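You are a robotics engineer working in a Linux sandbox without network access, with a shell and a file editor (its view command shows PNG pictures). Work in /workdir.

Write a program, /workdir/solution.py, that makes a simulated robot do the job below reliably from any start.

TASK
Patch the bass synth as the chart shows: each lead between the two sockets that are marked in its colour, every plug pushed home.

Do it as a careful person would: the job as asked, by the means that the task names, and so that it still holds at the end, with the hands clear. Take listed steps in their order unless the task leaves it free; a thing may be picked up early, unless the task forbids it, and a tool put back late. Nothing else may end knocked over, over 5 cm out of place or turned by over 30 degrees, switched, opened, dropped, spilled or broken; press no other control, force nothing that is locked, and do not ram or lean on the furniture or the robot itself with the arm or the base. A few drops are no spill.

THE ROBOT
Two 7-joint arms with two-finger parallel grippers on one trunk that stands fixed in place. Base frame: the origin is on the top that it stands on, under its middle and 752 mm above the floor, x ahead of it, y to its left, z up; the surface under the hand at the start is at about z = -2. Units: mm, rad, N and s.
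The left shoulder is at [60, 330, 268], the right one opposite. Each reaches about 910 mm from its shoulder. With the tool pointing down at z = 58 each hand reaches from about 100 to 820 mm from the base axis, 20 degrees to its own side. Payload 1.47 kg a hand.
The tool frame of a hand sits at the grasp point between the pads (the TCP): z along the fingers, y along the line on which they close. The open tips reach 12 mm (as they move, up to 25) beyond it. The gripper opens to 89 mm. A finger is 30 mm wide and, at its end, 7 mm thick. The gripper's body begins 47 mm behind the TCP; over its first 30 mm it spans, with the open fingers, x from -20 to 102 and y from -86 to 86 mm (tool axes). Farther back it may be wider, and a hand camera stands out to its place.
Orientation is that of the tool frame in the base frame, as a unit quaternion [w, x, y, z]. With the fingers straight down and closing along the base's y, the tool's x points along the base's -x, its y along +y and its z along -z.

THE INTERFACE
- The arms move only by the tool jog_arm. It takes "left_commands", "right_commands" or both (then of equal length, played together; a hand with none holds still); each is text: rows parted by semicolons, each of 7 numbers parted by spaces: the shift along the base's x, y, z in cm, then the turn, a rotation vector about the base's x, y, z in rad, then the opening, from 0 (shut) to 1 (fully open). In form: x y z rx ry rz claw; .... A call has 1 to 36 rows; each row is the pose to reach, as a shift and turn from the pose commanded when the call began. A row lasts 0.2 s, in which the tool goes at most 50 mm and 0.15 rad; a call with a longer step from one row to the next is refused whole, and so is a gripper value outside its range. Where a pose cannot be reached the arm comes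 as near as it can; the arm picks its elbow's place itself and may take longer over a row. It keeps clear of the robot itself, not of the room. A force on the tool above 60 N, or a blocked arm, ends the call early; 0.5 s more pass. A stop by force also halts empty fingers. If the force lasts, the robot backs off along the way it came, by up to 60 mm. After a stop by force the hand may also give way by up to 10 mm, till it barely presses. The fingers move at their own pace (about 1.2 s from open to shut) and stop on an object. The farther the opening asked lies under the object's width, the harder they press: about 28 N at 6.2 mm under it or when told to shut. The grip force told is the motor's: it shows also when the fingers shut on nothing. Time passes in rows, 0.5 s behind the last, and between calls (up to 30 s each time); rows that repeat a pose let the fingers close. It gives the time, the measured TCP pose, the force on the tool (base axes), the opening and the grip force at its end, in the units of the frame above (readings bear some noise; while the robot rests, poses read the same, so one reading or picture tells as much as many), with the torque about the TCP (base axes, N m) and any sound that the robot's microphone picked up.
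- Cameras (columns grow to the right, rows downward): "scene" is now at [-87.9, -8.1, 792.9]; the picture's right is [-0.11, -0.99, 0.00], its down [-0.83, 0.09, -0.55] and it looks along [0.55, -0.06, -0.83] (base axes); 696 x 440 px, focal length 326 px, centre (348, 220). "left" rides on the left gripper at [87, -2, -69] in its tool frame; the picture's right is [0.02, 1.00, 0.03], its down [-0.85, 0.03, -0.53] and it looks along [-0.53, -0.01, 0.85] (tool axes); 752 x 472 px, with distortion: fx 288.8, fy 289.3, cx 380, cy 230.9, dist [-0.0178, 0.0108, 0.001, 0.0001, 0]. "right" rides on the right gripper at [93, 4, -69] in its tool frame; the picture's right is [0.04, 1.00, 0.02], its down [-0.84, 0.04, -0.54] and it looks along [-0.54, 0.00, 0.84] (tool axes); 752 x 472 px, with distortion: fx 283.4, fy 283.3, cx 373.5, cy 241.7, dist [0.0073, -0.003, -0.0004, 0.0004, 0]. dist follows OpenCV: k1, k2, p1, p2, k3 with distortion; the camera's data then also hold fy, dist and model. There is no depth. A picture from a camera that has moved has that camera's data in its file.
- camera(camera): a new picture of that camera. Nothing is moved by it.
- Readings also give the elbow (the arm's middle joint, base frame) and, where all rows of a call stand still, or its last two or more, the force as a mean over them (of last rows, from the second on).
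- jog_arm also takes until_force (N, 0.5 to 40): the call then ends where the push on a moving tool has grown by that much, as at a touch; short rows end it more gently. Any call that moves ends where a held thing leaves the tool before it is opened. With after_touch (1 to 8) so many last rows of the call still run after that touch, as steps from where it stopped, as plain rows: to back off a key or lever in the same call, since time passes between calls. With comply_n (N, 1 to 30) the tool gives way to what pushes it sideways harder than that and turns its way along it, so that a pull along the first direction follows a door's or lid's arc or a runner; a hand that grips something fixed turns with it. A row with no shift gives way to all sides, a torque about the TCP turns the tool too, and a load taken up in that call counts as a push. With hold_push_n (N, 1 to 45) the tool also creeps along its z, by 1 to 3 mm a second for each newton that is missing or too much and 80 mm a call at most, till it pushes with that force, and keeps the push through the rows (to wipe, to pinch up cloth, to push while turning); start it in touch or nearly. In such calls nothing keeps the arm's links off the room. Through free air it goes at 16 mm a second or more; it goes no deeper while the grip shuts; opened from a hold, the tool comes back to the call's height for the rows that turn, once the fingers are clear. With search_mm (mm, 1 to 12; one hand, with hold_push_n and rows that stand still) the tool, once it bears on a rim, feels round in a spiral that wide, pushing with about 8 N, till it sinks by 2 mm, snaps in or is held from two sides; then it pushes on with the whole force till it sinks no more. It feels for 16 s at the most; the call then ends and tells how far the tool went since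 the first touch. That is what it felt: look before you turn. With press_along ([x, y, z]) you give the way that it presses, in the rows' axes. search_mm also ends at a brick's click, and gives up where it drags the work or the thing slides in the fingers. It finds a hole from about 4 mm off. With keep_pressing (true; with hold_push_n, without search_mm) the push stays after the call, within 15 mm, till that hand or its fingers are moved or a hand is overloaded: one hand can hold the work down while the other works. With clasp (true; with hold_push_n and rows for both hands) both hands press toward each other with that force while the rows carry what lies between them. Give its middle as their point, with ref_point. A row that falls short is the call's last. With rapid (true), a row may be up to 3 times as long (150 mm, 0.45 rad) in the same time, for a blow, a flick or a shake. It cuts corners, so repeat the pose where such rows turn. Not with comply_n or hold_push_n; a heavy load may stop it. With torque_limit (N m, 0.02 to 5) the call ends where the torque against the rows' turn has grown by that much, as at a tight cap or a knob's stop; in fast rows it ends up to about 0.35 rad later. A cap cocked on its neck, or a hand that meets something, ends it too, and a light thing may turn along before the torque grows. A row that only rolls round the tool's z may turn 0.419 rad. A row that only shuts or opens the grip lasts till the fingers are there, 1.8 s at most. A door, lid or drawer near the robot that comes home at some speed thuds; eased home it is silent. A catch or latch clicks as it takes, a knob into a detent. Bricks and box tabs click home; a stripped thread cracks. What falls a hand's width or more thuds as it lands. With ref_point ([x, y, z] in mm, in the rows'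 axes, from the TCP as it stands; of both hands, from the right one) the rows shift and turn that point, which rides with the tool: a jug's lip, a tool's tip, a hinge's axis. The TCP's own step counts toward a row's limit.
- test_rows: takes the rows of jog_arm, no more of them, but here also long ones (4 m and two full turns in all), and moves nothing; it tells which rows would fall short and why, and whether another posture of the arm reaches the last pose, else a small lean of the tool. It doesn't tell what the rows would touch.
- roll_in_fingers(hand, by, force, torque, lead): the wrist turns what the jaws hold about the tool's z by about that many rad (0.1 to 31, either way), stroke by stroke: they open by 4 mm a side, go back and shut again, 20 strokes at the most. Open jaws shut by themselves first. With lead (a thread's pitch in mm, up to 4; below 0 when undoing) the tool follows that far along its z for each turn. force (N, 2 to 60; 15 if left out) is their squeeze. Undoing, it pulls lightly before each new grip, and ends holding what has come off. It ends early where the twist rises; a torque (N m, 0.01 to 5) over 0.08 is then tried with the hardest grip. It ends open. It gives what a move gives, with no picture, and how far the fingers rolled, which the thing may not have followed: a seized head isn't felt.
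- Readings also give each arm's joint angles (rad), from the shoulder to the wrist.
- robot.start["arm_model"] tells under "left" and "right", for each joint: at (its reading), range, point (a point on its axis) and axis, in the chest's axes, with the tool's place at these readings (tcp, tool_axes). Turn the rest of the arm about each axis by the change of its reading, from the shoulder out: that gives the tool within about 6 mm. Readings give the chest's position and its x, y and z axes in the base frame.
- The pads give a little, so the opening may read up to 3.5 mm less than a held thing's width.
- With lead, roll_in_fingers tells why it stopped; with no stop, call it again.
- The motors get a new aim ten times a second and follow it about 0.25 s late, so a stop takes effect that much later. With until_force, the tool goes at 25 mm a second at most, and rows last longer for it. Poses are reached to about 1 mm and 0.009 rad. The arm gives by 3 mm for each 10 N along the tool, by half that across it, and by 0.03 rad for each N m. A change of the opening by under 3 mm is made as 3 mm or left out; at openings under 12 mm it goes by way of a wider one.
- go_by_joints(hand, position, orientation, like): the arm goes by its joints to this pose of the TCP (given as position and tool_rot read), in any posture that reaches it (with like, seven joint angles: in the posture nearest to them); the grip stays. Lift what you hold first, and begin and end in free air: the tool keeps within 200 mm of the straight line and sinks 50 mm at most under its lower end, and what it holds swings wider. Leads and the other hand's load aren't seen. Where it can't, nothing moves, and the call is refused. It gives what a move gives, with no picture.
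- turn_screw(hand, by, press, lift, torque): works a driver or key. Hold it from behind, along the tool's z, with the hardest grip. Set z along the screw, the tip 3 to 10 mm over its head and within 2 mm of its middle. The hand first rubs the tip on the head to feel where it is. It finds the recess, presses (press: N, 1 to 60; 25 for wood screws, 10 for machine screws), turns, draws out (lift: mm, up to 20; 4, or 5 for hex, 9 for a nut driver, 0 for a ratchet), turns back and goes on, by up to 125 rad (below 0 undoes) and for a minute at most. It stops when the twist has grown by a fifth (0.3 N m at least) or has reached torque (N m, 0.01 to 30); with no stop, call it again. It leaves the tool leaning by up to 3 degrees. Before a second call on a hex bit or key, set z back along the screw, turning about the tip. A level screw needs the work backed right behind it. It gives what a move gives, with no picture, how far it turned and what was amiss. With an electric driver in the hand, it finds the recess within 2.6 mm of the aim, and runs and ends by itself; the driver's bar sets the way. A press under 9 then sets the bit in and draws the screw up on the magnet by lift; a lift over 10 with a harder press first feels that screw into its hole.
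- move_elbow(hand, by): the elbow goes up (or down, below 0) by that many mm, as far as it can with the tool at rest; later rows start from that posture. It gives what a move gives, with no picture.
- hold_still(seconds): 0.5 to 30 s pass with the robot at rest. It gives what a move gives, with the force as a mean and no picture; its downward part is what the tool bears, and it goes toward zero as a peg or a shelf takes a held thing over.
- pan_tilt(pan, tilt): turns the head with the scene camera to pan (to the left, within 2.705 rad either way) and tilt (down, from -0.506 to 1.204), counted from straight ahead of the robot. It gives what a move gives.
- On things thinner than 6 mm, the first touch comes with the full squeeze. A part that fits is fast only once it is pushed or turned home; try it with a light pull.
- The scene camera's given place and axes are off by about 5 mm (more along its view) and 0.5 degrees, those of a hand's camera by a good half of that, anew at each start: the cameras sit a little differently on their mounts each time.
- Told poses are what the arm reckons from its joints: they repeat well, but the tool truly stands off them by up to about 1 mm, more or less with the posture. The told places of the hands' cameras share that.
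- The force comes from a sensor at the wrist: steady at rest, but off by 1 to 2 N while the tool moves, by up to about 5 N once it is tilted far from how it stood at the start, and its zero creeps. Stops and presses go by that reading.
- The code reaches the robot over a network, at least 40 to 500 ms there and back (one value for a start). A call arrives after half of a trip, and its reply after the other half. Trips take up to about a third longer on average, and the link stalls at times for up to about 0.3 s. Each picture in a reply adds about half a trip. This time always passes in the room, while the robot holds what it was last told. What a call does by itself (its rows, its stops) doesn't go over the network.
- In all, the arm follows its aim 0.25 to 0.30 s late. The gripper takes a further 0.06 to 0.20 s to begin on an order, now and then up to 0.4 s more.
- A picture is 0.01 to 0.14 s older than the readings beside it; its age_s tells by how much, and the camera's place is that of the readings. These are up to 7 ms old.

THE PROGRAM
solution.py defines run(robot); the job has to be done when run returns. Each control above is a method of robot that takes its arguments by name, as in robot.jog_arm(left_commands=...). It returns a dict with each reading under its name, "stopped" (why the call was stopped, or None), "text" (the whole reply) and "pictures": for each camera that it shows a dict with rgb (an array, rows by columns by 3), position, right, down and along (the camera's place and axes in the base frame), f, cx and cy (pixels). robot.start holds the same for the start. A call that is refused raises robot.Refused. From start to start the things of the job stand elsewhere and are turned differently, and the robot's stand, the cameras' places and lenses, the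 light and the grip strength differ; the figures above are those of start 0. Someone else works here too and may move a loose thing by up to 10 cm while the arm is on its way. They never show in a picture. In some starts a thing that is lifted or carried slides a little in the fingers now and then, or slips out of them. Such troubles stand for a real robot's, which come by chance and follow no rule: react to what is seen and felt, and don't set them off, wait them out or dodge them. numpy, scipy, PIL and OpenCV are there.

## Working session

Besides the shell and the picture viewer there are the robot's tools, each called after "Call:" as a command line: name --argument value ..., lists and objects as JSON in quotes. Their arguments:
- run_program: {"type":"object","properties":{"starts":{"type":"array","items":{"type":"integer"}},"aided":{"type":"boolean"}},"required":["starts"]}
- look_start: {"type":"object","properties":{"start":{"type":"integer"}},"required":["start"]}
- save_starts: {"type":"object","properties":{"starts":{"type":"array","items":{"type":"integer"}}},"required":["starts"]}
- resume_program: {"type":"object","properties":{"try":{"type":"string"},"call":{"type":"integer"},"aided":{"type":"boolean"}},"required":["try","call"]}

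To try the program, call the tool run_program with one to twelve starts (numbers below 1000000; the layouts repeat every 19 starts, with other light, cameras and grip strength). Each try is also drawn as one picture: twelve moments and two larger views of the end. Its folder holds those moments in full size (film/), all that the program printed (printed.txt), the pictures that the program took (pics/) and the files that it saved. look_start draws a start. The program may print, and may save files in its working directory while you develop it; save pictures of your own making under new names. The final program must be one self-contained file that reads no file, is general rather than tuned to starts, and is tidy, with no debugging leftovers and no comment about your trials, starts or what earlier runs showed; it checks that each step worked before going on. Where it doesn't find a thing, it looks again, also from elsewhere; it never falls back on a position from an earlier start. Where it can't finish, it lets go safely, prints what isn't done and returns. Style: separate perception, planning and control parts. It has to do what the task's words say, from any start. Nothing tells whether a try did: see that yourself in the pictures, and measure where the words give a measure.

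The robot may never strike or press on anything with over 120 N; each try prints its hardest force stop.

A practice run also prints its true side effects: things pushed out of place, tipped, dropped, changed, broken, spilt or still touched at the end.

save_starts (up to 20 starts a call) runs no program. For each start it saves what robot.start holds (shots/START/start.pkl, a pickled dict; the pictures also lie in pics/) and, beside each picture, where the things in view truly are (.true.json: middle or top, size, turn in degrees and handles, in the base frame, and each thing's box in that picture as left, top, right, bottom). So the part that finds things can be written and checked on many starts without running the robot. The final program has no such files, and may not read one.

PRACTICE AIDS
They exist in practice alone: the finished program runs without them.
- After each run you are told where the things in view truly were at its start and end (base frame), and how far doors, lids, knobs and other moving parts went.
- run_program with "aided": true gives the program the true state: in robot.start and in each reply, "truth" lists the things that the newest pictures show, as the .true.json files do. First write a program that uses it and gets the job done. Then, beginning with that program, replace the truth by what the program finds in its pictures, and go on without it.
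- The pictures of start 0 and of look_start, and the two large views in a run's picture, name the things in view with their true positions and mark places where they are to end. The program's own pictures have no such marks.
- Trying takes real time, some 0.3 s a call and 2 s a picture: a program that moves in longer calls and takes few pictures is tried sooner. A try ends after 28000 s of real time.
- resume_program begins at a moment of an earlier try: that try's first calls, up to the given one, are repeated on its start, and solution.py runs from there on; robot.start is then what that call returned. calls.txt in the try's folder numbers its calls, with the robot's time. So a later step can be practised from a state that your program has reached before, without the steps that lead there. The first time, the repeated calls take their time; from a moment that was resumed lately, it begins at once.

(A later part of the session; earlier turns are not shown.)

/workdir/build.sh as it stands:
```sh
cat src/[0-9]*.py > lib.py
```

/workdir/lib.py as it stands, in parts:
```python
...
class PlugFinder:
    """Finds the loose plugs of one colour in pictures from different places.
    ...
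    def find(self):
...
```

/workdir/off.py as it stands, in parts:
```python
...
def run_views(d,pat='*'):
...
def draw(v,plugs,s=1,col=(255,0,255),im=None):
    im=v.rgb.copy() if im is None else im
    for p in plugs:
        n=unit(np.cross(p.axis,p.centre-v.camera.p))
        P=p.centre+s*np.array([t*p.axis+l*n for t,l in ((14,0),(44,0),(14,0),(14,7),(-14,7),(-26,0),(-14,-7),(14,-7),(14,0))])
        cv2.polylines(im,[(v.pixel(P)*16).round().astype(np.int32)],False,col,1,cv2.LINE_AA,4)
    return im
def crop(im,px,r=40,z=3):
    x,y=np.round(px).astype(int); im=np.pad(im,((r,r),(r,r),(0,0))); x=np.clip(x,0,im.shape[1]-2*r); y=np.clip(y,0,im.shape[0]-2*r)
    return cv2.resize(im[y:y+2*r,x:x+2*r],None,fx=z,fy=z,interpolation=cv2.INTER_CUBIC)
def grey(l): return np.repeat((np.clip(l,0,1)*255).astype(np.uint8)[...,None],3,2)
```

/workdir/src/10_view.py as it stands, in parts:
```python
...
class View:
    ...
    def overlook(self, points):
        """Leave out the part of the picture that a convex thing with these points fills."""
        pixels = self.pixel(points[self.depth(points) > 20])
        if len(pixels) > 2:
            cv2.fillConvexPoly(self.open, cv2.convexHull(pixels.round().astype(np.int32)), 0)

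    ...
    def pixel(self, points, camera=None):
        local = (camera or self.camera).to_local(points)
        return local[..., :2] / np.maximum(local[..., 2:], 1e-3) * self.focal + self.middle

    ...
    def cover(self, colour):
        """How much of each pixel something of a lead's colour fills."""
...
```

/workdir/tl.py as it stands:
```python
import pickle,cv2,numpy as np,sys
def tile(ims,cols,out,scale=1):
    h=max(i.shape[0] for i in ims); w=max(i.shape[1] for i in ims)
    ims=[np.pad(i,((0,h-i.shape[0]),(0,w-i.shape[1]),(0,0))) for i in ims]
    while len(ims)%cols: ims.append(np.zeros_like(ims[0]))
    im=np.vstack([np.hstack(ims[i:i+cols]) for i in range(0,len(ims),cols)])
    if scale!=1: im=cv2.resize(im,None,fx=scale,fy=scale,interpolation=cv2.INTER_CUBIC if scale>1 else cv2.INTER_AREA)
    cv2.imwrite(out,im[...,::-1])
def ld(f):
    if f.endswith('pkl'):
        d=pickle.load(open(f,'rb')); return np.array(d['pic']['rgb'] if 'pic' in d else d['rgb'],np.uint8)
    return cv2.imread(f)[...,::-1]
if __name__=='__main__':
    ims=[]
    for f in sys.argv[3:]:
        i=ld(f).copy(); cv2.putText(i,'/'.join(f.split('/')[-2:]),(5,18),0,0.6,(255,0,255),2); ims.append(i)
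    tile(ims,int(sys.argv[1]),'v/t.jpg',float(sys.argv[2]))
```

```bash
cd /workdir && cat > t1.py <<'E'
from off import *
ims=[]
for d,side,c in (('011_start5','left','orange'),('012_start1','right','red'),('012_start10','right','yellow'),('012_start11','right','yellow'),('012_start4','left','orange'),('012_start4','right','red')):
    vs,w=run_views('runs/'+d,'*run'); V=[v for v in vs if v.side==side]
    for v in V: v.overlook(w.chart.drawing)
    for p in PlugFinder(V,c,w).find()[2:3]:
        print(p)
        for v in (V*2)[:2]: ims+= [crop(draw(v,[p]),v.pixel(p.centre),30,2.5),crop(grey(v.cover(c)),v.pixel(p.centre),30,2.5)]
tile(ims,8,'v/t.jpg')
E
python3 t1.py
```

```text
Plug(centre=array([-88.4, 134.4,   6.2]), axis=array([-0., -1.,  0.]), quality=np.float64(0.8847367176485641))
Plug(centre=array([ -79.4, -250.2,   -1.8]), axis=array([-1. ,  0.1,  0. ]), quality=np.float64(0.6070665696773382))
Plug(centre=array([ 794.7, -285.5,   -0.9]), axis=array([1. , 0.3, 0. ]), quality=np.float64(0.7827605090795026))
Plug(centre=array([ 57.3, 394.5,  83.2]), axis=array([ 0.5, -0.8,  0.4]), quality=np.float64(0.7049234961009314))
Plug(centre=array([ -70.5, -208.2,    0.1]), axis=array([-1., -0.,  0.]), quality=np.float64(0.6260782372920082))
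```

View /workdir/v/t.jpg

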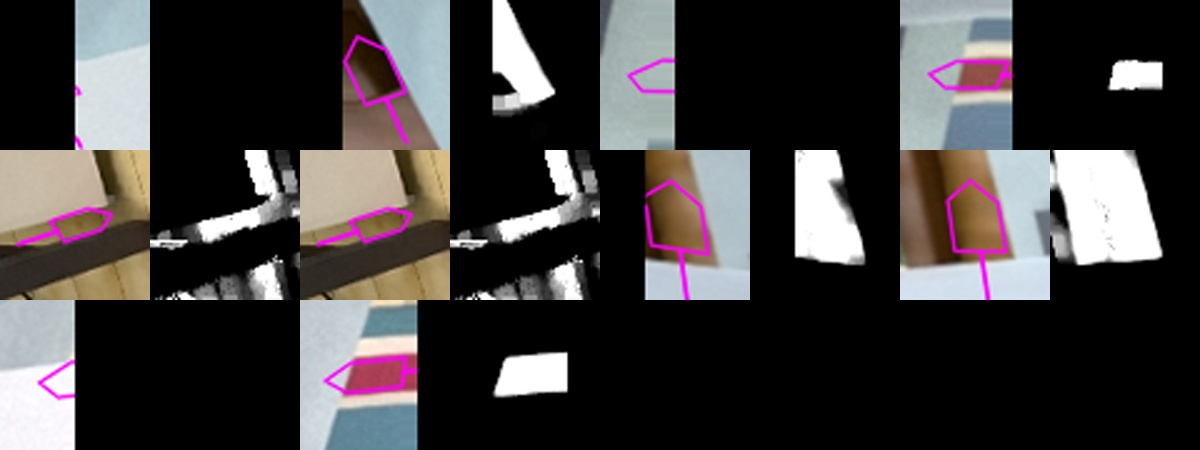

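```bash
cd /workdir && ls && wc -l src/*.py && cat src/00_head.py src/10_view.py
```

```text
__pycache__
build.sh
exp
lib.py
mk.sh
mont.py
off.py
pics
runs
shots
solution.py
src
start0
t1.py
t2.py
tl.py
v
  180 src/00_head.py
  134 src/10_view.py
  191 src/11_panel.py
   84 src/12_chart.py
  141 src/13_plugs.py
  225 src/20_kin.py
  102 src/30_arm.py
   75 src/40_survey.py
 1132 total
"""Patch the bass synth as its chart shows.

The hands first survey the panel and read the chart.  Each plug is then taken
with the hand leaning far back, so that it can be stood upright over its socket;
a plug that can't be taken so is first laid on a free spot.  The plug is felt
into the hole, gripped anew and pushed straight down until it snaps home.

Units are mm, N and degrees, except for joint angles (rad).
"""
import itertools
from dataclasses import dataclass, field

import cv2
import numpy as np
from scipy import ndimage
from scipy.optimize import least_squares, linear_sum_assignment, minimize
from scipy.spatial import cKDTree
from scipy.spatial.transform import Rotation

SIDES = {"left": 1, "right": -1}
HUES = {"red": 2, "orange": 24, "yellow": 46, "green": 141, "blue": 215, "purple": 270}

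# Proportions of the synth and its leads at scale 1; the scale is measured.
# Panel coordinates start amid the sockets: v toward the front, u along the rows.
SOCKETS = list(itertools.product(range(2), range(7)))
SOCKET_VU = np.array([[58.0 * (row - 0.5), 40.0 * (col - 3)] for row, col in SOCKETS])
KNOB_VU = np.array([[-107.0, 55.0 * k] for k in range(-2, 3)])
RING_RADIUS, KNOB_RADIUS, KNOB_HEIGHT = 9.0, 13.0, 22.0
CASE_BACK, CASE_FRONT, CASE_HALF, CASE_HEIGHT = -152.0, 70.0, 162.0, 62.0
CHEEK_WIDTH, CHEEK_RISE = 12.0, 4.0
PIN, BARREL, SLEEVE, BARREL_RADIUS = 30.0, 28.0, 12.0, 7.0
CORD, CORD_RADIUS = 370.0, 2.2

FULL_OPENING = 89.0
FINGER_HALF = 15.0


class Setback(Exception):
    """A step did not work; the job goes on from what is seen next."""


# ------------------------------------------------------------------ geometry

X, Y, Z = np.eye(3)


def norm(v):
    return np.linalg.norm(v, axis=-1)


def unit(v):
    v = np.asarray(v, float)
    return v / np.maximum(norm(v), 1e-9)[..., None]


def turn(axis, degrees):
    return Rotation.from_rotvec(unit(axis) * np.radians(degrees)).as_matrix()


def rotvec(matrix):
    return Rotation.from_matrix(matrix).as_rotvec()


def heading(degrees):
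    angle = np.radians(degrees)
    return np.stack([np.cos(angle), np.sin(angle), 0 * angle], -1)


def azimuth(v):
    return np.degrees(np.arctan2(v[..., 1], v[..., 0]))


def wrap(degrees):
    return (degrees + 180) % 360 - 180


def ramp(value, low, high):
    return np.clip((value - low) / (high - low), 0, 1)


def attitude(facing, tilt):
    """Tool axes with the camera's side toward `facing` and the fingers swung that way by `tilt`."""
    return turn(Z, facing - 180) @ turn(Y, tilt) @ np.diag([-1.0, 1.0, -1.0])


@dataclass
class Pose:
    p: np.ndarray
    R: np.ndarray

    def shifted(self, by):
        return Pose(self.p + by, self.R)

    def to_base(self, points):
        return points @ self.R.T + self.p

    def to_local(self, points):
        return (points - self.p) @ self.R

    def toward(self, other, share):
        step = Rotation.from_rotvec(rotvec(other.R @ self.R.T) * share).as_matrix()
        return Pose(self.p + (other.p - self.p) * share, step @ self.R)


@dataclass
class Plug:
    """The middle of a plug's barrel and the direction of its pin."""
    centre: np.ndarray
    axis: np.ndarray
    quality: float = 0.0

    def to_base(self, pose):
        return Plug(pose.to_base(self.centre), pose.R @ self.axis, self.quality)

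    def to_local(self, pose):
        return Plug(pose.to_local(self.centre), self.axis @ pose.R, self.quality)


@dataclass
class Synth:
    origin: np.ndarray
    yaw: float
    scale: float

    @property
    def frame(self):
        return Pose(self.origin, turn(Z, self.yaw))

    def point(self, vu, height=0.0):
        vu = np.asarray(vu, float)
        local = np.concatenate([vu, np.full(vu.shape[:-1] + (1,), height)], -1)
        return self.frame.to_base(local * self.scale)

    def socket(self, name):
        return self.point(SOCKET_VU[SOCKETS.index(name)])

    def outside(self, points):
        """Level distance from the case's outline, negative within it."""
        local = self.frame.to_local(points)
        dv = abs(local[..., 0] - self.scale * (CASE_FRONT + CASE_BACK) / 2)
        dv = dv - self.scale * (CASE_FRONT - CASE_BACK) / 2
        return corner_distance(dv, abs(local[..., 1]) - self.scale * CASE_HALF)

    def hides(self, points, eye):
        """Whether the case stands between the points and the eye."""
        top = self.origin[2] + CHEEK_RISE * self.scale
        share = np.clip((top - points[..., 2:]) / (eye[2] - points[..., 2:]), 0, 1)
        crossed = [self.outside(points + part * share * (eye - points)) < 0 for part in (0.5, 1)]
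        return (points[..., 2] < self.origin[2]) & (crossed[0] | crossed[1])


def corner_distance(a, b):
    """Signed distance from the region where two distances, square to each other, are negative."""
    return np.hypot(np.maximum(a, 0), np.maximum(b, 0)) + np.minimum(np.maximum(a, b), 0)


def fingertip(opening):
    """How far the fingers reach beyond the TCP."""
    return 24.5 - 12.5 * (max(opening - 20, 0) / 69) ** 2


def hand_parts(opening):
    """The hand as convex blocks, each between two rectangles (x0, x1, y0, y1, z) of the tool frame."""
    half, tip = opening / 2, fingertip(opening)
    blocks = []
    for s in (1, -1):
        blocks += [
            [(-15, 15, s * half, s * (half + 7), tip), (-15, 15, s * half, s * (half + 7), tip - 40)],
            [(-9, 9, s * half, s * (half + 13), tip - 8), (-15, 15, s * half, s * (half + 14), tip - 40)],
            [(-15, 15, s * (half + 3), s * (half + 19), tip - 40), (-15, 15, s * 12, s * (half + 19), -47)],
            [(-7, 7, s * (half + 8), s * (half + 19), tip - 44), (-7, 7, s * 30, s * (66 + half / 2.2), -45)],
            [(-7, 7, s * 30, s * (66 + half / 2.2), -45), (-7, 7, s * 30, s * (52 + half / 1.3), -72)]]
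    blocks += [
        [(-29, 29, -54, 54, -47), (-40, 40, -52, 52, -160)],
        [(-39, 39, -39, 55, -160), (-39, 39, -39, 55, -200)],
        [(-60, -30, -16, 16, -83), (-60, -30, -16, 16, -123)],
        [(92, 104, -17, 17, -64), (74, 117, -17, 17, -84)],
        [(74, 117, -17, 17, -84), (30, 45, -6, 6, -130)]]
    return [np.array([[[[x, y, z] for x in (x0, x1)] for y in (y0, y1)] for x0, x1, y0, y1, z in block], float)
            for block in blocks]


# ---------------------------------------------------------------- perception

class View:
    """One picture, freed of distortion, with the pose of its camera."""

    def __init__(self, picture, side=None, tool=None, opening=FULL_OPENING):
        self.focal = np.array([picture["f"], picture.get("fy", picture["f"])], float)
        self.middle = np.array([picture["cx"], picture["cy"]], float)
        self.rgb = np.ascontiguousarray(picture["rgb"], np.uint8)
        if "dist" in picture:
            lens = np.array([[self.focal[0], 0, self.middle[0]], [0, self.focal[1], self.middle[1]], [0, 0, 1]])
            maps = cv2.initUndistortRectifyMap(lens, np.array(picture["dist"], float), None, lens,
                                               self.rgb.shape[1::-1], cv2.CV_32FC1)
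            self.rgb = cv2.remap(self.rgb, *maps, cv2.INTER_CUBIC, borderMode=cv2.BORDER_REPLICATE)
        axes = np.array([picture["right"], picture["down"], picture["along"]], float).T
        self.told = Pose(np.array(picture["position"], float), Rotation.from_matrix(axes).as_matrix())
        self.side, self.tool = side, tool
        self.calibrate(Calibration())
        self.open = self._past_hand(opening)

    def calibrate(self, calibration):
        self.camera = calibration.correct(self.told)
        self.image = self.rgb.astype(np.float32) * calibration.gains.astype(np.float32)
        self.hue, self.saturation, self.value = cv2.split(cv2.cvtColor(self.image, cv2.COLOR_RGB2HSV))
        self.white = self.image.min(2)
        self.chroma = self.value - self.white
        self.hues, self._covers = calibration.hues, {}

    def _past_hand(self, opening):
        """1 where the camera's own hand is not in the way."""
        mask = np.ones(self.rgb.shape[:2], np.float32)
        if self.tool is not None:
            for block in hand_parts(opening)[:11]:
                corners = self.tool.to_base(block.reshape(-1, 3))
                corners = corners[self.depth(corners) > 5]
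                if len(corners) > 2:
                    cv2.fillConvexPoly(mask, cv2.convexHull(self.pixel(corners).round().astype(np.int32)), 0)
        return cv2.erode(mask, np.ones((11, 11), np.uint8), borderValue=0)

    def overlook(self, points):
        """Leave out the part of the picture that a convex thing with these points fills."""
        pixels = self.pixel(points[self.depth(points) > 20])
        if len(pixels) > 2:
            cv2.fillConvexPoly(self.open, cv2.convexHull(pixels.round().astype(np.int32)), 0)

    def depth(self, points):
        return (points - self.camera.p) @ self.camera.R[:, 2]

    def pixel(self, points, camera=None):
        local = (camera or self.camera).to_local(points)
        return local[..., :2] / np.maximum(local[..., 2:], 1e-3) * self.focal + self.middle

    def ray(self, pixels):
        flat = (np.asarray(pixels, float) - self.middle) / self.focal
        return unit(np.concatenate([flat, np.ones(flat.shape[:-1] + (1,))], -1) @ self.camera.R.T)

    def at_height(self, pixels, z):
        ray = self.ray(pixels)
        return self.camera.p + ray * ((z - self.camera.p[2]) / np.minimum(ray[..., 2], -1e-3))[..., None]

    def sample(self, layer, points):
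        """Values of a picture-sized layer where the points show, 0 beyond the picture."""
        return read_pixels(layer, self.pixel(points))

    def hue_match(self, colour):
        """1 where the hue is nearer to this lead's than to its neighbours' on the colour wheel."""
        gaps = [wrap(hue - self.hues[colour]) for name, hue in self.hues.items() if name != colour]
        above = min(min(g for g in gaps if g > 0) / 2, 26)
        below = min(min(-g for g in gaps if g < 0) / 2, 26)
        off = wrap(self.hue - self.hues[colour])
        return ramp(np.minimum(above - off, off + below), -2, 2)

    def cover(self, colour):
        """How much of each pixel something of a lead's colour fills."""
        if colour not in self._covers:
            tint = (self.chroma * self.hue_match(colour) * ramp(self.saturation, 0.15, 0.35)).astype(np.float32)
            window = np.ones((5, 5), np.uint8)
            vivid = ramp(cv2.dilate(self.saturation * (tint > 25), window), 0.42, 0.55)
            self._covers[colour] = vivid * ramp(tint / np.maximum(cv2.dilate(tint, window), 40), 0.15, 0.75)
        return self._covers[colour]


@dataclass
class Calibration:
    """A camera's true seat against the told one (in its own axes), and how it shows colours."""
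    seat: np.ndarray = field(default_factory=lambda: np.zeros(6))
    gains: np.ndarray = field(default_factory=lambda: np.ones(3))
    hues: dict = field(default_factory=HUES.copy)

    def correct(self, told):
        twist = Rotation.from_rotvec(np.radians(self.seat[3:])).as_matrix()
        return Pose(told.to_base(self.seat[:3]), told.R @ twist)


def read_pixels(layer, pixels):
    return ndimage.map_coordinates(layer, [pixels[..., 1], pixels[..., 0]], order=1, output=np.float32)


def level_grid(centre, half, step):
    """A square of level points around the centre, indexed by x and then y."""
    ticks = np.arange(-half, half + step / 2, step)
    return centre + ticks[:, None, None] * X + ticks[None, :, None] * Y


def peaks(layer, least, spacing):
    """Indices of the local maxima, the strongest first."""
    found = np.argwhere((layer >= ndimage.maximum_filter(layer, 5)) & (layer > least))
    kept = np.zeros((0, 2), int)
    for index in found[np.argsort(-layer[tuple(found.T)])][:2000]:
        if not len(kept) or norm(kept - index).min() > spacing:
            kept = np.vstack([kept, index])
    return kept


def triangulate(views, pixels):
    """The point nearest to the rays through one pixel of each view."""
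    across = [np.eye(3) - np.outer(ray, ray) for ray in (v.ray(px) for v, px in zip(views, pixels))]
    return np.linalg.solve(sum(across), sum(m @ v.camera.p for m, v in zip(across, views)))


def climb(score, start, steps, rounds=7):
    """The parameters near `start` with the highest score, and that score; `score` takes many at once."""
    moves = np.array(list(itertools.product(*[(0, -1, 1) if step else (0,) for step in steps]))) * steps
    best, top = np.array(start, float), None
    for _ in range(3 * rounds):
        scores = score(best + moves)
        best, top = best + moves[scores.argmax()], scores.max()
        if scores.argmax() == 0:
            moves, rounds = moves * 0.6, rounds - 1
            if not rounds:
                break
    return best, top
```

```bash
cd /workdir && cat src/11_panel.py src/12_chart.py
```

```text
def find_synth(view, z):
    """A rough pose of the synth from its two rows of bright rings, taken to lie at height z."""
    step = 1.5
    grid = level_grid(np.array([500.0, 0.0, z]), 480, step)
    white = view.sample(view.white, grid)
    radius = step * np.hypot(*np.mgrid[-10:11, -10:11])
    disc, rim = (cv2.filter2D(white, -1, k / k.sum()) for k in (radius < 8.5, abs(radius - 13) < 1.5))
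    response = (disc - rim) / (disc + rim + 30)
    response *= cv2.erode(view.sample(view.open, grid), np.ones((9, 9), np.uint8))
    spots = grid[tuple(peaks(response, 0.12, 8)[:80].T)][:, :2]
    if len(spots) < 12:
        return None

    def sample(layer, points):
        return read_pixels(layer, (points[..., 1::-1] - grid[0, 0, 1::-1]) / step)

    tree, best, best_score = cKDTree(spots), None, 0.0
    rings = SOCKET_VU @ [1, 1j]
    for a, b in itertools.permutations(spots @ [1, 1j], 2):
        factor = (b - a) / (rings[3] - rings[0])
        if not 0.82 < abs(factor) < 1.2:
            continue
        for first in range(4):
            guess = a + (rings - rings[first]) * factor
            miss, nearest = tree.query(np.c_[guess.real, guess.imag])
            hit = miss < 5
            if hit.sum() < 11 or not (hit[[0, 7]].any() and hit[[6, 13]].any()):
                continue
            slope, offset = np.polyfit(rings[hit], spots[nearest[hit]] @ [1, 1j], 1)
            synth = Synth(np.array([offset.real, offset.imag, z]), np.angle(slope, deg=True), abs(slope))
            rear = np.median(sample(white, synth.point([[-135, u] for u in range(-120, 121, 10)])))
            knobs = sample(disc, view.at_height(view.pixel(synth.point(KNOB_VU, 12)), z))
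            score = sample(response, synth.point(SOCKET_VU)).sum()
            if score > best_score and np.median(knobs) > 1.8 * rear:
                best, best_score = synth, score
    return best


def measure_rings(view, synth):
    """The pixels of the middles of those socket rings that show whole, by socket index."""
    spokes = heading(np.arange(0, 360, 10))
    radii = synth.scale * np.arange(6.0, 12.6, 0.1)
    found = {}
    for index, centre in enumerate(synth.point(SOCKET_VU)):
        near = level_grid(centre, 9, 1.0).reshape(-1, 1, 3)
        inner, outer = (view.sample(view.white, near + r * synth.scale * spokes).mean(1) for r in (7, 11.5))
        centre = near[np.argmax(inner - outer), 0]
        for _ in range(3):
            points = centre + spokes[:, None] * radii[:, None]
            fall = -ndimage.gaussian_filter1d(view.sample(view.white, points), 5, axis=1, order=1, mode="nearest")
            edge = radii[fall.argmax(1)]
            design = np.c_[spokes[:, :2], np.ones(len(spokes))]
            fit = np.linalg.lstsq(design, edge, rcond=None)[0]
            centre = centre + [fit[0], fit[1], 0]
        is_round = np.std(edge - design @ fit) < 0.35 and abs(fit[2] / synth.scale - RING_RADIUS) < 1
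        if is_round and view.sample(view.open, points).min() > 0.5:
            found[index] = view.pixel(centre)
    return found


def fit_survey(views, synth):
    """Solve for the synth's pose and scale together with the hand cameras' seats."""
    calibrations = {side: Calibration() for side in SIDES}
    spread = np.array([3.0, 3.0, 3.0, 0.3, 0.3, 0.3])
    for _ in range(2):
        seen = [(view, rings) for view in views if len(rings := measure_rings(view, synth)) >= 6]
        if any(sum(view.side == side for view, _ in seen) < 3 for side in SIDES):
            raise Setback("the sockets did not show in enough pictures")

        def errors(x):
            points = Synth(x[:3], x[3], x[4]).point(SOCKET_VU)
            seats = dict(zip(SIDES, x[5:17].reshape(2, 6)))
            parts = [seat / spread for seat in seats.values()] + [x[17:] / 0.4]
            for (view, rings), sag in zip(seen, x[17:].reshape(-1, 3)):
                camera = Calibration(seats[view.side]).correct(view.told).shifted(sag)
                parts.append((view.pixel(points[list(rings)], camera) - list(rings.values())).ravel() / 0.2)
            return np.concatenate(parts)

        start = np.r_[synth.origin, synth.yaw, synth.scale, np.zeros(12 + 3 * len(seen))]
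        x = least_squares(errors, least_squares(errors, start, x_scale="jac").x, loss="soft_l1", x_scale="jac").x
        synth = Synth(x[:3], x[3], x[4])
        for side, seat in zip(SIDES, x[5:17].reshape(2, 6)):
            own = [view for view, _ in seen if view.side == side]
            calibrations[side] = Calibration(seat, white_balance(own, synth), lead_hues(own, synth))
        for view in views:
            view.calibrate(calibrations[view.side])
    return synth, calibrations


def white_balance(views, synth):
    """Channel gains that make the sockets' rings grey."""
    points = synth.point(SOCKET_VU)[:, None] + 6.5 * synth.scale * heading(np.arange(0, 360, 30))
    colours = np.concatenate([np.stack([view.sample(view.rgb[..., k], points).ravel() for k in range(3)], 1)
                              for view in views])
    colours = colours[(colours.max(1) < 245) & (colours.min(1) > 70)]
    if len(colours) < 20:
        return np.ones(3)
    return np.median(colours.mean(1, keepdims=True) / colours, 0)


def lead_hues(views, synth):
    """The hues in which a camera shows the leads that lie beside the synth."""
    points = level_grid(synth.point([-60, 0], -CASE_HEIGHT), 480, 2).reshape(-1, 3)
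    v = synth.frame.to_local(points)[:, 0]
    points = points[(synth.outside(points) > 60) & (-200 < v) & (v < 80)]
    hues = dict(HUES)
    for colour, usual in HUES.items():
        offs = []
        for view in views:
            thin = cv2.morphologyEx(view.chroma, cv2.MORPH_TOPHAT, np.ones((21, 21), np.uint8)) > 50
            shown = view.sample(view.cover(colour) * view.open * thin * (view.saturation > 0.58), points) > 0.9
            columns, rows = view.pixel(points[shown]).round().astype(int).T
            offs += list(wrap(view.hue[rows, columns] - usual))
        if len(offs) > 30:
            hues[colour] = usual + float(np.clip(np.median(offs), -9, 9))
    return hues


class PanelPrint:
    """The look of the panel's rings and lettering, by which the synth is found again after it has moved."""

    STEP = 2.0
    PLACES = np.stack(np.meshgrid(np.arange(-88, 63, STEP), np.arange(-142, 143, STEP), indexing="ij"), -1)

    def __init__(self, views, synth):
        points = synth.point(self.PLACES)
        shots = np.array([self._lettering(view, points, 1.0) for view in views])
        shots[:, 0] /= np.maximum(np.percentile(shots[:, 0] * shots[:, 1], 97, axis=(1, 2), keepdims=True), 20)
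        self.look = np.ma.median(np.ma.masked_where(shots[:, 1] < 0.5, shots[:, 0]), 0).filled(0).astype(np.float32)

    @staticmethod
    def _layers(view, blur):
        plain = cv2.erode(view.open * (view.chroma < 45), np.ones((5, 5), np.uint8))
        bright = cv2.morphologyEx(view.white, cv2.MORPH_TOPHAT, np.ones((45, 45), np.uint8))
        return cv2.GaussianBlur(bright, (0, 0), blur), plain

    def _lettering(self, view, points, blur):
        return [view.sample(layer, points) for layer in self._layers(view, blur)]

    def locate(self, views, synth):
        """The synth as it stands now and how well its print matches there, from 0 to 1."""
        near, match = self._refine(views, synth)
        guess = self._search(views[-1], synth)
        if norm(guess.origin - near.origin) > 4 or abs(guess.yaw - near.yaw) > 3:
            far, far_match = self._refine(views, guess)
            if far_match > match + 0.08:
                return far, far_match
        return near, match

    def _refine(self, views, synth):
        places, look = self.PLACES.reshape(-1, 2)[::3], cv2.GaussianBlur(self.look, (0, 0), 0.6).ravel()[::3]
        parts = []
        for view in views:
            bright, plain = self._layers(view, 1.2)
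            points = synth.point(places)
            shown = (view.sample(plain, points) > 0.5) & (unit(view.camera.p - points)[:, 2] > 0.36)
            if shown.sum() > 150:
                parts.append((view, bright, places[shown], unit(look[shown] - look[shown].mean())))
        if not parts:
            return synth, 0.0

        def placed(x):
            return Synth(np.r_[x[:2], synth.origin[2]], x[2], synth.scale)

        def score(placings):
            matches = []
            for view, bright, shown, wanted in parts:
                seen = view.sample(bright, np.array([placed(x).point(shown) for x in placings]))
                matches.append(unit(seen - seen.mean(1, keepdims=True)) @ wanted)
            return np.average(matches, 0, [len(part[2]) for part in parts])

        best, match = climb(score, np.r_[synth.origin[:2], synth.yaw], [1.2, 1.2, 0.5], 5)
        return placed(best), match

    def _search(self, view, synth):
        best, best_match = synth, 0.0
        look = cv2.GaussianBlur(self.look, (0, 0), 1.2)
        ticks = np.arange(-330, 331, self.STEP)
        places = np.stack(np.meshgrid(ticks, ticks, indexing="ij"), -1)
        bright, plain = self._layers(view, 1.0)
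        for twist in range(-24, 25, 3):
            turned = Synth(synth.origin, synth.yaw + twist, synth.scale)
            seen = cv2.GaussianBlur(view.sample(bright * plain, turned.point(places)), (0, 0), 1.2)
            seen += 6 * (np.indices(seen.shape).sum(0) % 2)
            _, match, _, (col, row) = cv2.minMaxLoc(cv2.matchTemplate(seen, look, cv2.TM_CCOEFF_NORMED))
            if match > best_match:
                origin = turned.point(places[row, col] - self.PLACES[0, 0])
                best, best_match = Synth(origin, turned.yaw, synth.scale), match
        return best


@dataclass
class Chart:
    """The chart's board (x to its right, y up, z out of its face) and each colour's sockets."""
    frame: Pose
    pitch: float
    patch: dict

    @property
    def drawing(self):
        """Points all over the coloured part."""
        return self.frame.to_base(level_grid(0, 1, 0.1).reshape(-1, 3) * [3.7, 1.25, 0] * self.pitch)

    def distance(self, points):
        local = self.frame.to_local(points)
        beside = corner_distance(abs(local[..., 0]) - 4.5 * self.pitch, local[..., 1] - 4.7 * self.pitch)
        return corner_distance(beside, abs(local[..., 2] + 2) - 2)


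def find_chart_dots(view):
    """The pixels of the chart's 14 socket dots in the order of SOCKETS, from an upright picture."""
    paper = cv2.morphologyEx(cv2.blur(view.white, (3, 3)), cv2.MORPH_CLOSE, np.ones((41, 41), np.uint8))
    ink = (view.white < 0.72 * paper) & (view.open > 0)
    thickness = cv2.distanceTransform(ink.astype(np.uint8), cv2.DIST_L2, cv2.DIST_MASK_PRECISE)
    spokes = heading(np.arange(0, 360, 15))[:, :2]
    dots = []
    for row, col in peaks(cv2.GaussianBlur(thickness, (0, 0), 1), 1.7, 9):
        around = np.array([col, row]) + spokes * (max(thickness[row, col], 5) + 5)
        blank = (read_pixels(view.white, around) > 0.6 * paper[row, col])
        blank &= read_pixels(view.saturation, around) < 0.35
        solid = view.saturation[row, col] > 0.5 and thickness[row, col] > 3.5
        hole = view.value[row, col] < 0.4 * paper[row, col] and thickness[row, col] < 9
        if blank.mean() > 0.6 and paper[row, col] > 70 and (solid or hole):
            dots.append((col, row, solid))
    if len(dots) < 14:
        return None
    dots, solid = np.array(dots, float)[:, :2], np.array(dots)[:, 2] > 0
    tree, rows = cKDTree(dots), set()
    for a, b in itertools.permutations(dots, 2):
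        span = b - a
        if span[0] < max(100, 1.2 * abs(span[1])):
            continue
        for depth_ratio in np.geomspace(0.6, 1.66, 15):
            share = np.arange(7) / (np.arange(7) + depth_ratio * np.arange(6, -1, -1))
            miss, nearest = tree.query(a + share[:, None] * span)
            if miss.max() < 5 and solid[nearest].sum() >= 4:
                rows.add(tuple(nearest))
    plan = np.array(SOCKETS, float)[:, ::-1]
    for upper, lower in itertools.permutations(rows, 2):
        grid = dots[list(upper + lower)]
        if not set(upper) & set(lower) and grid[:7, 1].mean() < grid[7:, 1].mean():
            fitted = cv2.perspectiveTransform(plan[None], cv2.findHomography(plan, grid)[0])[0]
            if norm(fitted - grid).max() < 3.5:
                return fitted
    return None


def read_patch(view, dots):
    """Each colour's pair of sockets, or None if the dots don't pair up."""
    inside = dots[:, None] + 3 * heading(np.arange(0, 360, 45))[:, :2]
    inks = np.stack([read_pixels(view.image[..., k], inside).mean(1) for k in range(3)], 1)
    hue, saturation, value = cv2.cvtColor(inks[None], cv2.COLOR_RGB2HSV)[0].T
    marked = np.flatnonzero((saturation > 0.4) & (saturation * value > 35))
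    names = 2 * list(HUES)
    pairs = {}
    for dot, name in zip(*linear_sum_assignment(wrap(hue[marked, None] - [HUES[n] for n in names]) ** 2)):
        pairs.setdefault(names[name], []).append(marked[dot])
    if not pairs or any(len(pair) != 2 or abs(wrap(np.ptp(hue[pair]))) > 9 for pair in pairs.values()):
        return None
    return {colour: [SOCKETS[k] for k in pair] for colour, pair in pairs.items()}


def read_chart(views):
    """The chart, once two pictures from different places agree on it."""
    seen = [(view, dots, read_patch(view, dots)) for view in views if (dots := find_chart_dots(view)) is not None]
    for (one, dots, patch), (other, other_dots, other_patch) in itertools.combinations(seen, 2):
        if patch and patch == other_patch and norm(one.camera.p - other.camera.p) > 50:
            points = np.array([triangulate([one, other], pair) for pair in zip(dots, other_dots)])
            design = [[1, col - 3, 0.5 - row] for row, col in SOCKETS]
            origin, right, up = np.linalg.lstsq(design, points, rcond=None)[0]
            out = unit(np.cross(right, up))
            return Chart(Pose(origin, np.c_[unit(right), np.cross(out, unit(right)), out]), norm(right), patch)
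    return None
```

```bash
cd /workdir && cat src/13_plugs.py
```

```text
# A plug's coloured outline as (along, across) from the middle of its barrel, with a weight.
PLUG_SIDES = np.array([(t, s * r, w) for s in (1, -1) for t, r, w in (
    (11, 7, 1), (6, 7, 1), (0, 7, 1), (-6, 7, 1), (-11, 7, 1), (-17.5, 4.5, 1), (-21, 3.8, 1), (-25, 2.8, 1))])
PLUG_ENDS = np.array([(14, r, 1.3) for r in (-5.5, -4, -1.5, 1.5, 4, 5.5)] + [(-14, r, 0.5) for r in (-6, 6)])


def outline_match(view, layer, centres, axes, scale, reach):
    """From 0 to 1: how well the layer has edges along the outlines of plugs so placed."""
    sight = unit(centres - view.camera.p)[:, None]
    centres, axes = centres[:, None], axes[:, None]
    slant = (sight * axes).sum(-1, keepdims=True)
    across, ahead = unit(np.cross(axes, sight)), unit(axes - slant * sight)
    bulge = -np.sign(slant) * unit(sight - slant * axes)
    t, r, side_weights = PLUG_SIDES.T[..., None]
    sides, side_normals = t * axes + r * across, np.sign(r) * across
    t, r, end_weights = PLUG_ENDS.T[..., None]
    ends = t * axes + r * across + np.sign(t) * np.sqrt(BARREL_RADIUS ** 2 - r ** 2) * bulge
    points = centres + scale * np.concatenate([sides, ends], 1)
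    reach = np.maximum(reach, 2.2 * view.depth(centres) / view.focal[0])[..., None]
    normals = reach * np.concatenate([side_normals, np.sign(t) * ahead], 1)
    contrast = view.sample(layer, points - normals) - view.sample(layer, points + normals)
    end_on = ramp(abs(slant).ravel(), 0.85, 1)
    return np.average(contrast, 1, np.r_[side_weights, end_weights].ravel()) * (1 - 0.4 * end_on)


class PlugFinder:
    """Finds the loose plugs of one colour in pictures from different places.

    A plug's placing is (x, y, z, azimuth, elevation).
    """

    def __init__(self, views, colour, world):
        self.views, self.colour, self.world = views, colour, world
        self.radius = BARREL_RADIUS * world.scale
        self.layers = [cv2.GaussianBlur(view.cover(colour), (0, 0), 0.8) for view in views]

    def find(self):
        plugs = []
        for view in self.views:
            for pixel in self._thick_spots(view):
                if all(norm(view.pixel(plug.centre) - pixel) > 16 * view.focal[0] / view.depth(plug.centre)
                       for plug in plugs):
                    plug = self.refine(self._rough(view, pixel))
                    if plug.quality > 0.6 and self.world.distance(plug.centre) > 0:
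                        plugs.append(plug)
        plugs.sort(key=lambda plug: -plug.quality)
        return [plug for k, plug in enumerate(plugs) if all(norm(plug.centre - p.centre) > 11 for p in plugs[:k])]

    def refine(self, plug):
        """The best fit near this plug; it is taken to lie flat unless another placing fits clearly better."""
        placing = np.r_[plug.centre, azimuth(plug.axis), np.degrees(np.arcsin(plug.axis[2]))]
        free, free_score = placing, 0
        if self._seen(plug.centre[None]).sum() > 1:
            free, free_score = climb(self._score, placing, [1.5, 1.5, 2.5, 7, 10], 5)
        flat = np.r_[free[:2], self.world.floor(free[:3]) + self.radius, free[3], 0]
        flat, flat_score = climb(self._score, flat, [2, 2, 0, 6, 0])
        lies_flat = flat_score > free_score - 0.04 or free[2] < flat[2] + 3
        best, score = (flat, flat_score) if lies_flat else (free, free_score)
        return Plug(best[:3], self._axes(best[None])[0], score)

    def near(self, plug, spread):
        """The best fit among flat placings around where this plug was."""
        spots = level_grid(plug.centre, spread, 3).reshape(-1, 3)
        placings = np.array([[*spot, azimuth(plug.axis) + yaw, 0] for spot in spots for yaw in range(-36, 37, 12)])
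        best = placings[self._score(placings, 2.6).argmax()]
        return self.refine(Plug(best[:3], heading(best[3])))

    @staticmethod
    def _axes(placings):
        rise = np.radians(placings[:, 4:])
        return heading(placings[:, 3]) * np.cos(rise) + Z * np.sin(rise)

    def _seen(self, points):
        return np.array([(view.sample(view.open, points) > 0.5) & ~self.world.synth.hides(points, view.camera.p)
                         for view in self.views])

    def _score(self, placings, reach=1.9):
        centres, axes = placings[:, :3], self._axes(placings)
        seen = self._seen(centres)
        matches = [outline_match(view, layer, centres, axes, self.world.scale, reach)
                   for view, layer in zip(self.views, self.layers)]
        afloat = centres[:, 2] > self.world.floor(centres) + self.radius + 5
        return (matches * seen).sum(0) / np.maximum(seen.sum(0), 1 + afloat)

    def _thick_spots(self, view):
        """Pixels where the colour is too wide for a cord."""
        mask = (view.cover(self.colour) * view.open > 0.5).astype(np.uint8)
        thickness = cv2.GaussianBlur(cv2.distanceTransform(mask, cv2.DIST_L2, cv2.DIST_MASK_PRECISE), (0, 0), 1)
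        spots = []
        for row, col in peaks(thickness, 2.5, 10):
            point = view.at_height([col, row], self.world.table + self.radius)
            size = thickness[row, col] * view.depth(point) / view.focal[0] / self.radius
            if 0.62 < size < 2 and self.world.synth.outside(point) < 520:
                spots.append((-view.chroma[row, col], col, row))
        return [np.array(spot[1:]) for spot in sorted(spots)[:14]]

    def _rough(self, view, pixel):
        """The best of many placings along the ray through a pixel."""
        levels = self.world.table + self.radius + np.arange(0, 140, CASE_HEIGHT * self.world.scale / 16)
        centres = np.array([view.at_height(pixel, z) for z in levels])
        seen = self._seen(centres)
        filled = np.array([other.sample(layer, centres) > 0.5 for other, layer in zip(self.views, self.layers)])
        likely = (filled | ~seen).all(0) & (self.world.distance(centres) > 0)
        likely[0] = True
        placings = np.array([[*centre, yaw, rise] for centre in centres[likely]
                             for yaw in range(0, 360, 15) for rise in (0, 30, -30, -65)])
        placings = np.concatenate([placings + np.c_[shift * self._axes(placings), np.zeros((len(placings), 2))]
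                                   for shift in (-7, -3.5, 0, 3.5, 7)])
        best = placings[self._score(placings, 2.6).argmax()]
        return Plug(best[:3], self._axes(best[None])[0])


def refit(view, colour, plug, directions, spans, scale):
    """The best fit for a plug that can only have shifted along the directions, by up to the spans."""
    layer = cv2.GaussianBlur(view.cover(colour), (0, 0), 1.5)
    shifts = np.array(list(itertools.product(*[np.arange(-span, span + 0.1, 0.4) for span in spans])))
    centres = plug.centre + shifts @ directions
    scores = outline_match(view, layer, centres, np.tile(plug.axis, (len(centres), 1)), scale, 1.6)
    return Plug(centres[scores.argmax()], plug.axis, scores.max())


class Cords:
    """Where the leads run, as far as pictures from different places agree."""

    def __init__(self, views):
        self.views, self.gaps = views, {}
        for colour in HUES:
            masks = [(view.cover(colour) * view.open > 0.5).astype(np.uint8) for view in views]
            thin = [cv2.morphologyEx(mask, cv2.MORPH_TOPHAT, np.ones((25, 25), np.uint8)) for mask in masks]
            thin = [cv2.morphologyEx(mask, cv2.MORPH_OPEN, np.ones((2, 2), np.uint8)) for mask in thin]
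            self.gaps[colour] = [np.minimum(cv2.distanceTransform(1 - mask, cv2.DIST_L2, 5), 200) for mask in thin]

    def distance(self, points, but=None):
        """How far the points at least are from any lead but the named one; 0 where no picture shows them."""
        pixels = [view.pixel(points) for view in self.views]
        sizes = [read_pixels(view.open, at) * view.depth(points) / view.focal[0]
                 for view, at in zip(self.views, pixels)]
        return np.min([np.max([read_pixels(gap, at) * size for gap, at, size in zip(gaps, pixels, sizes)], 0)
                       for colour, gaps in self.gaps.items() if colour != but], 0)
```

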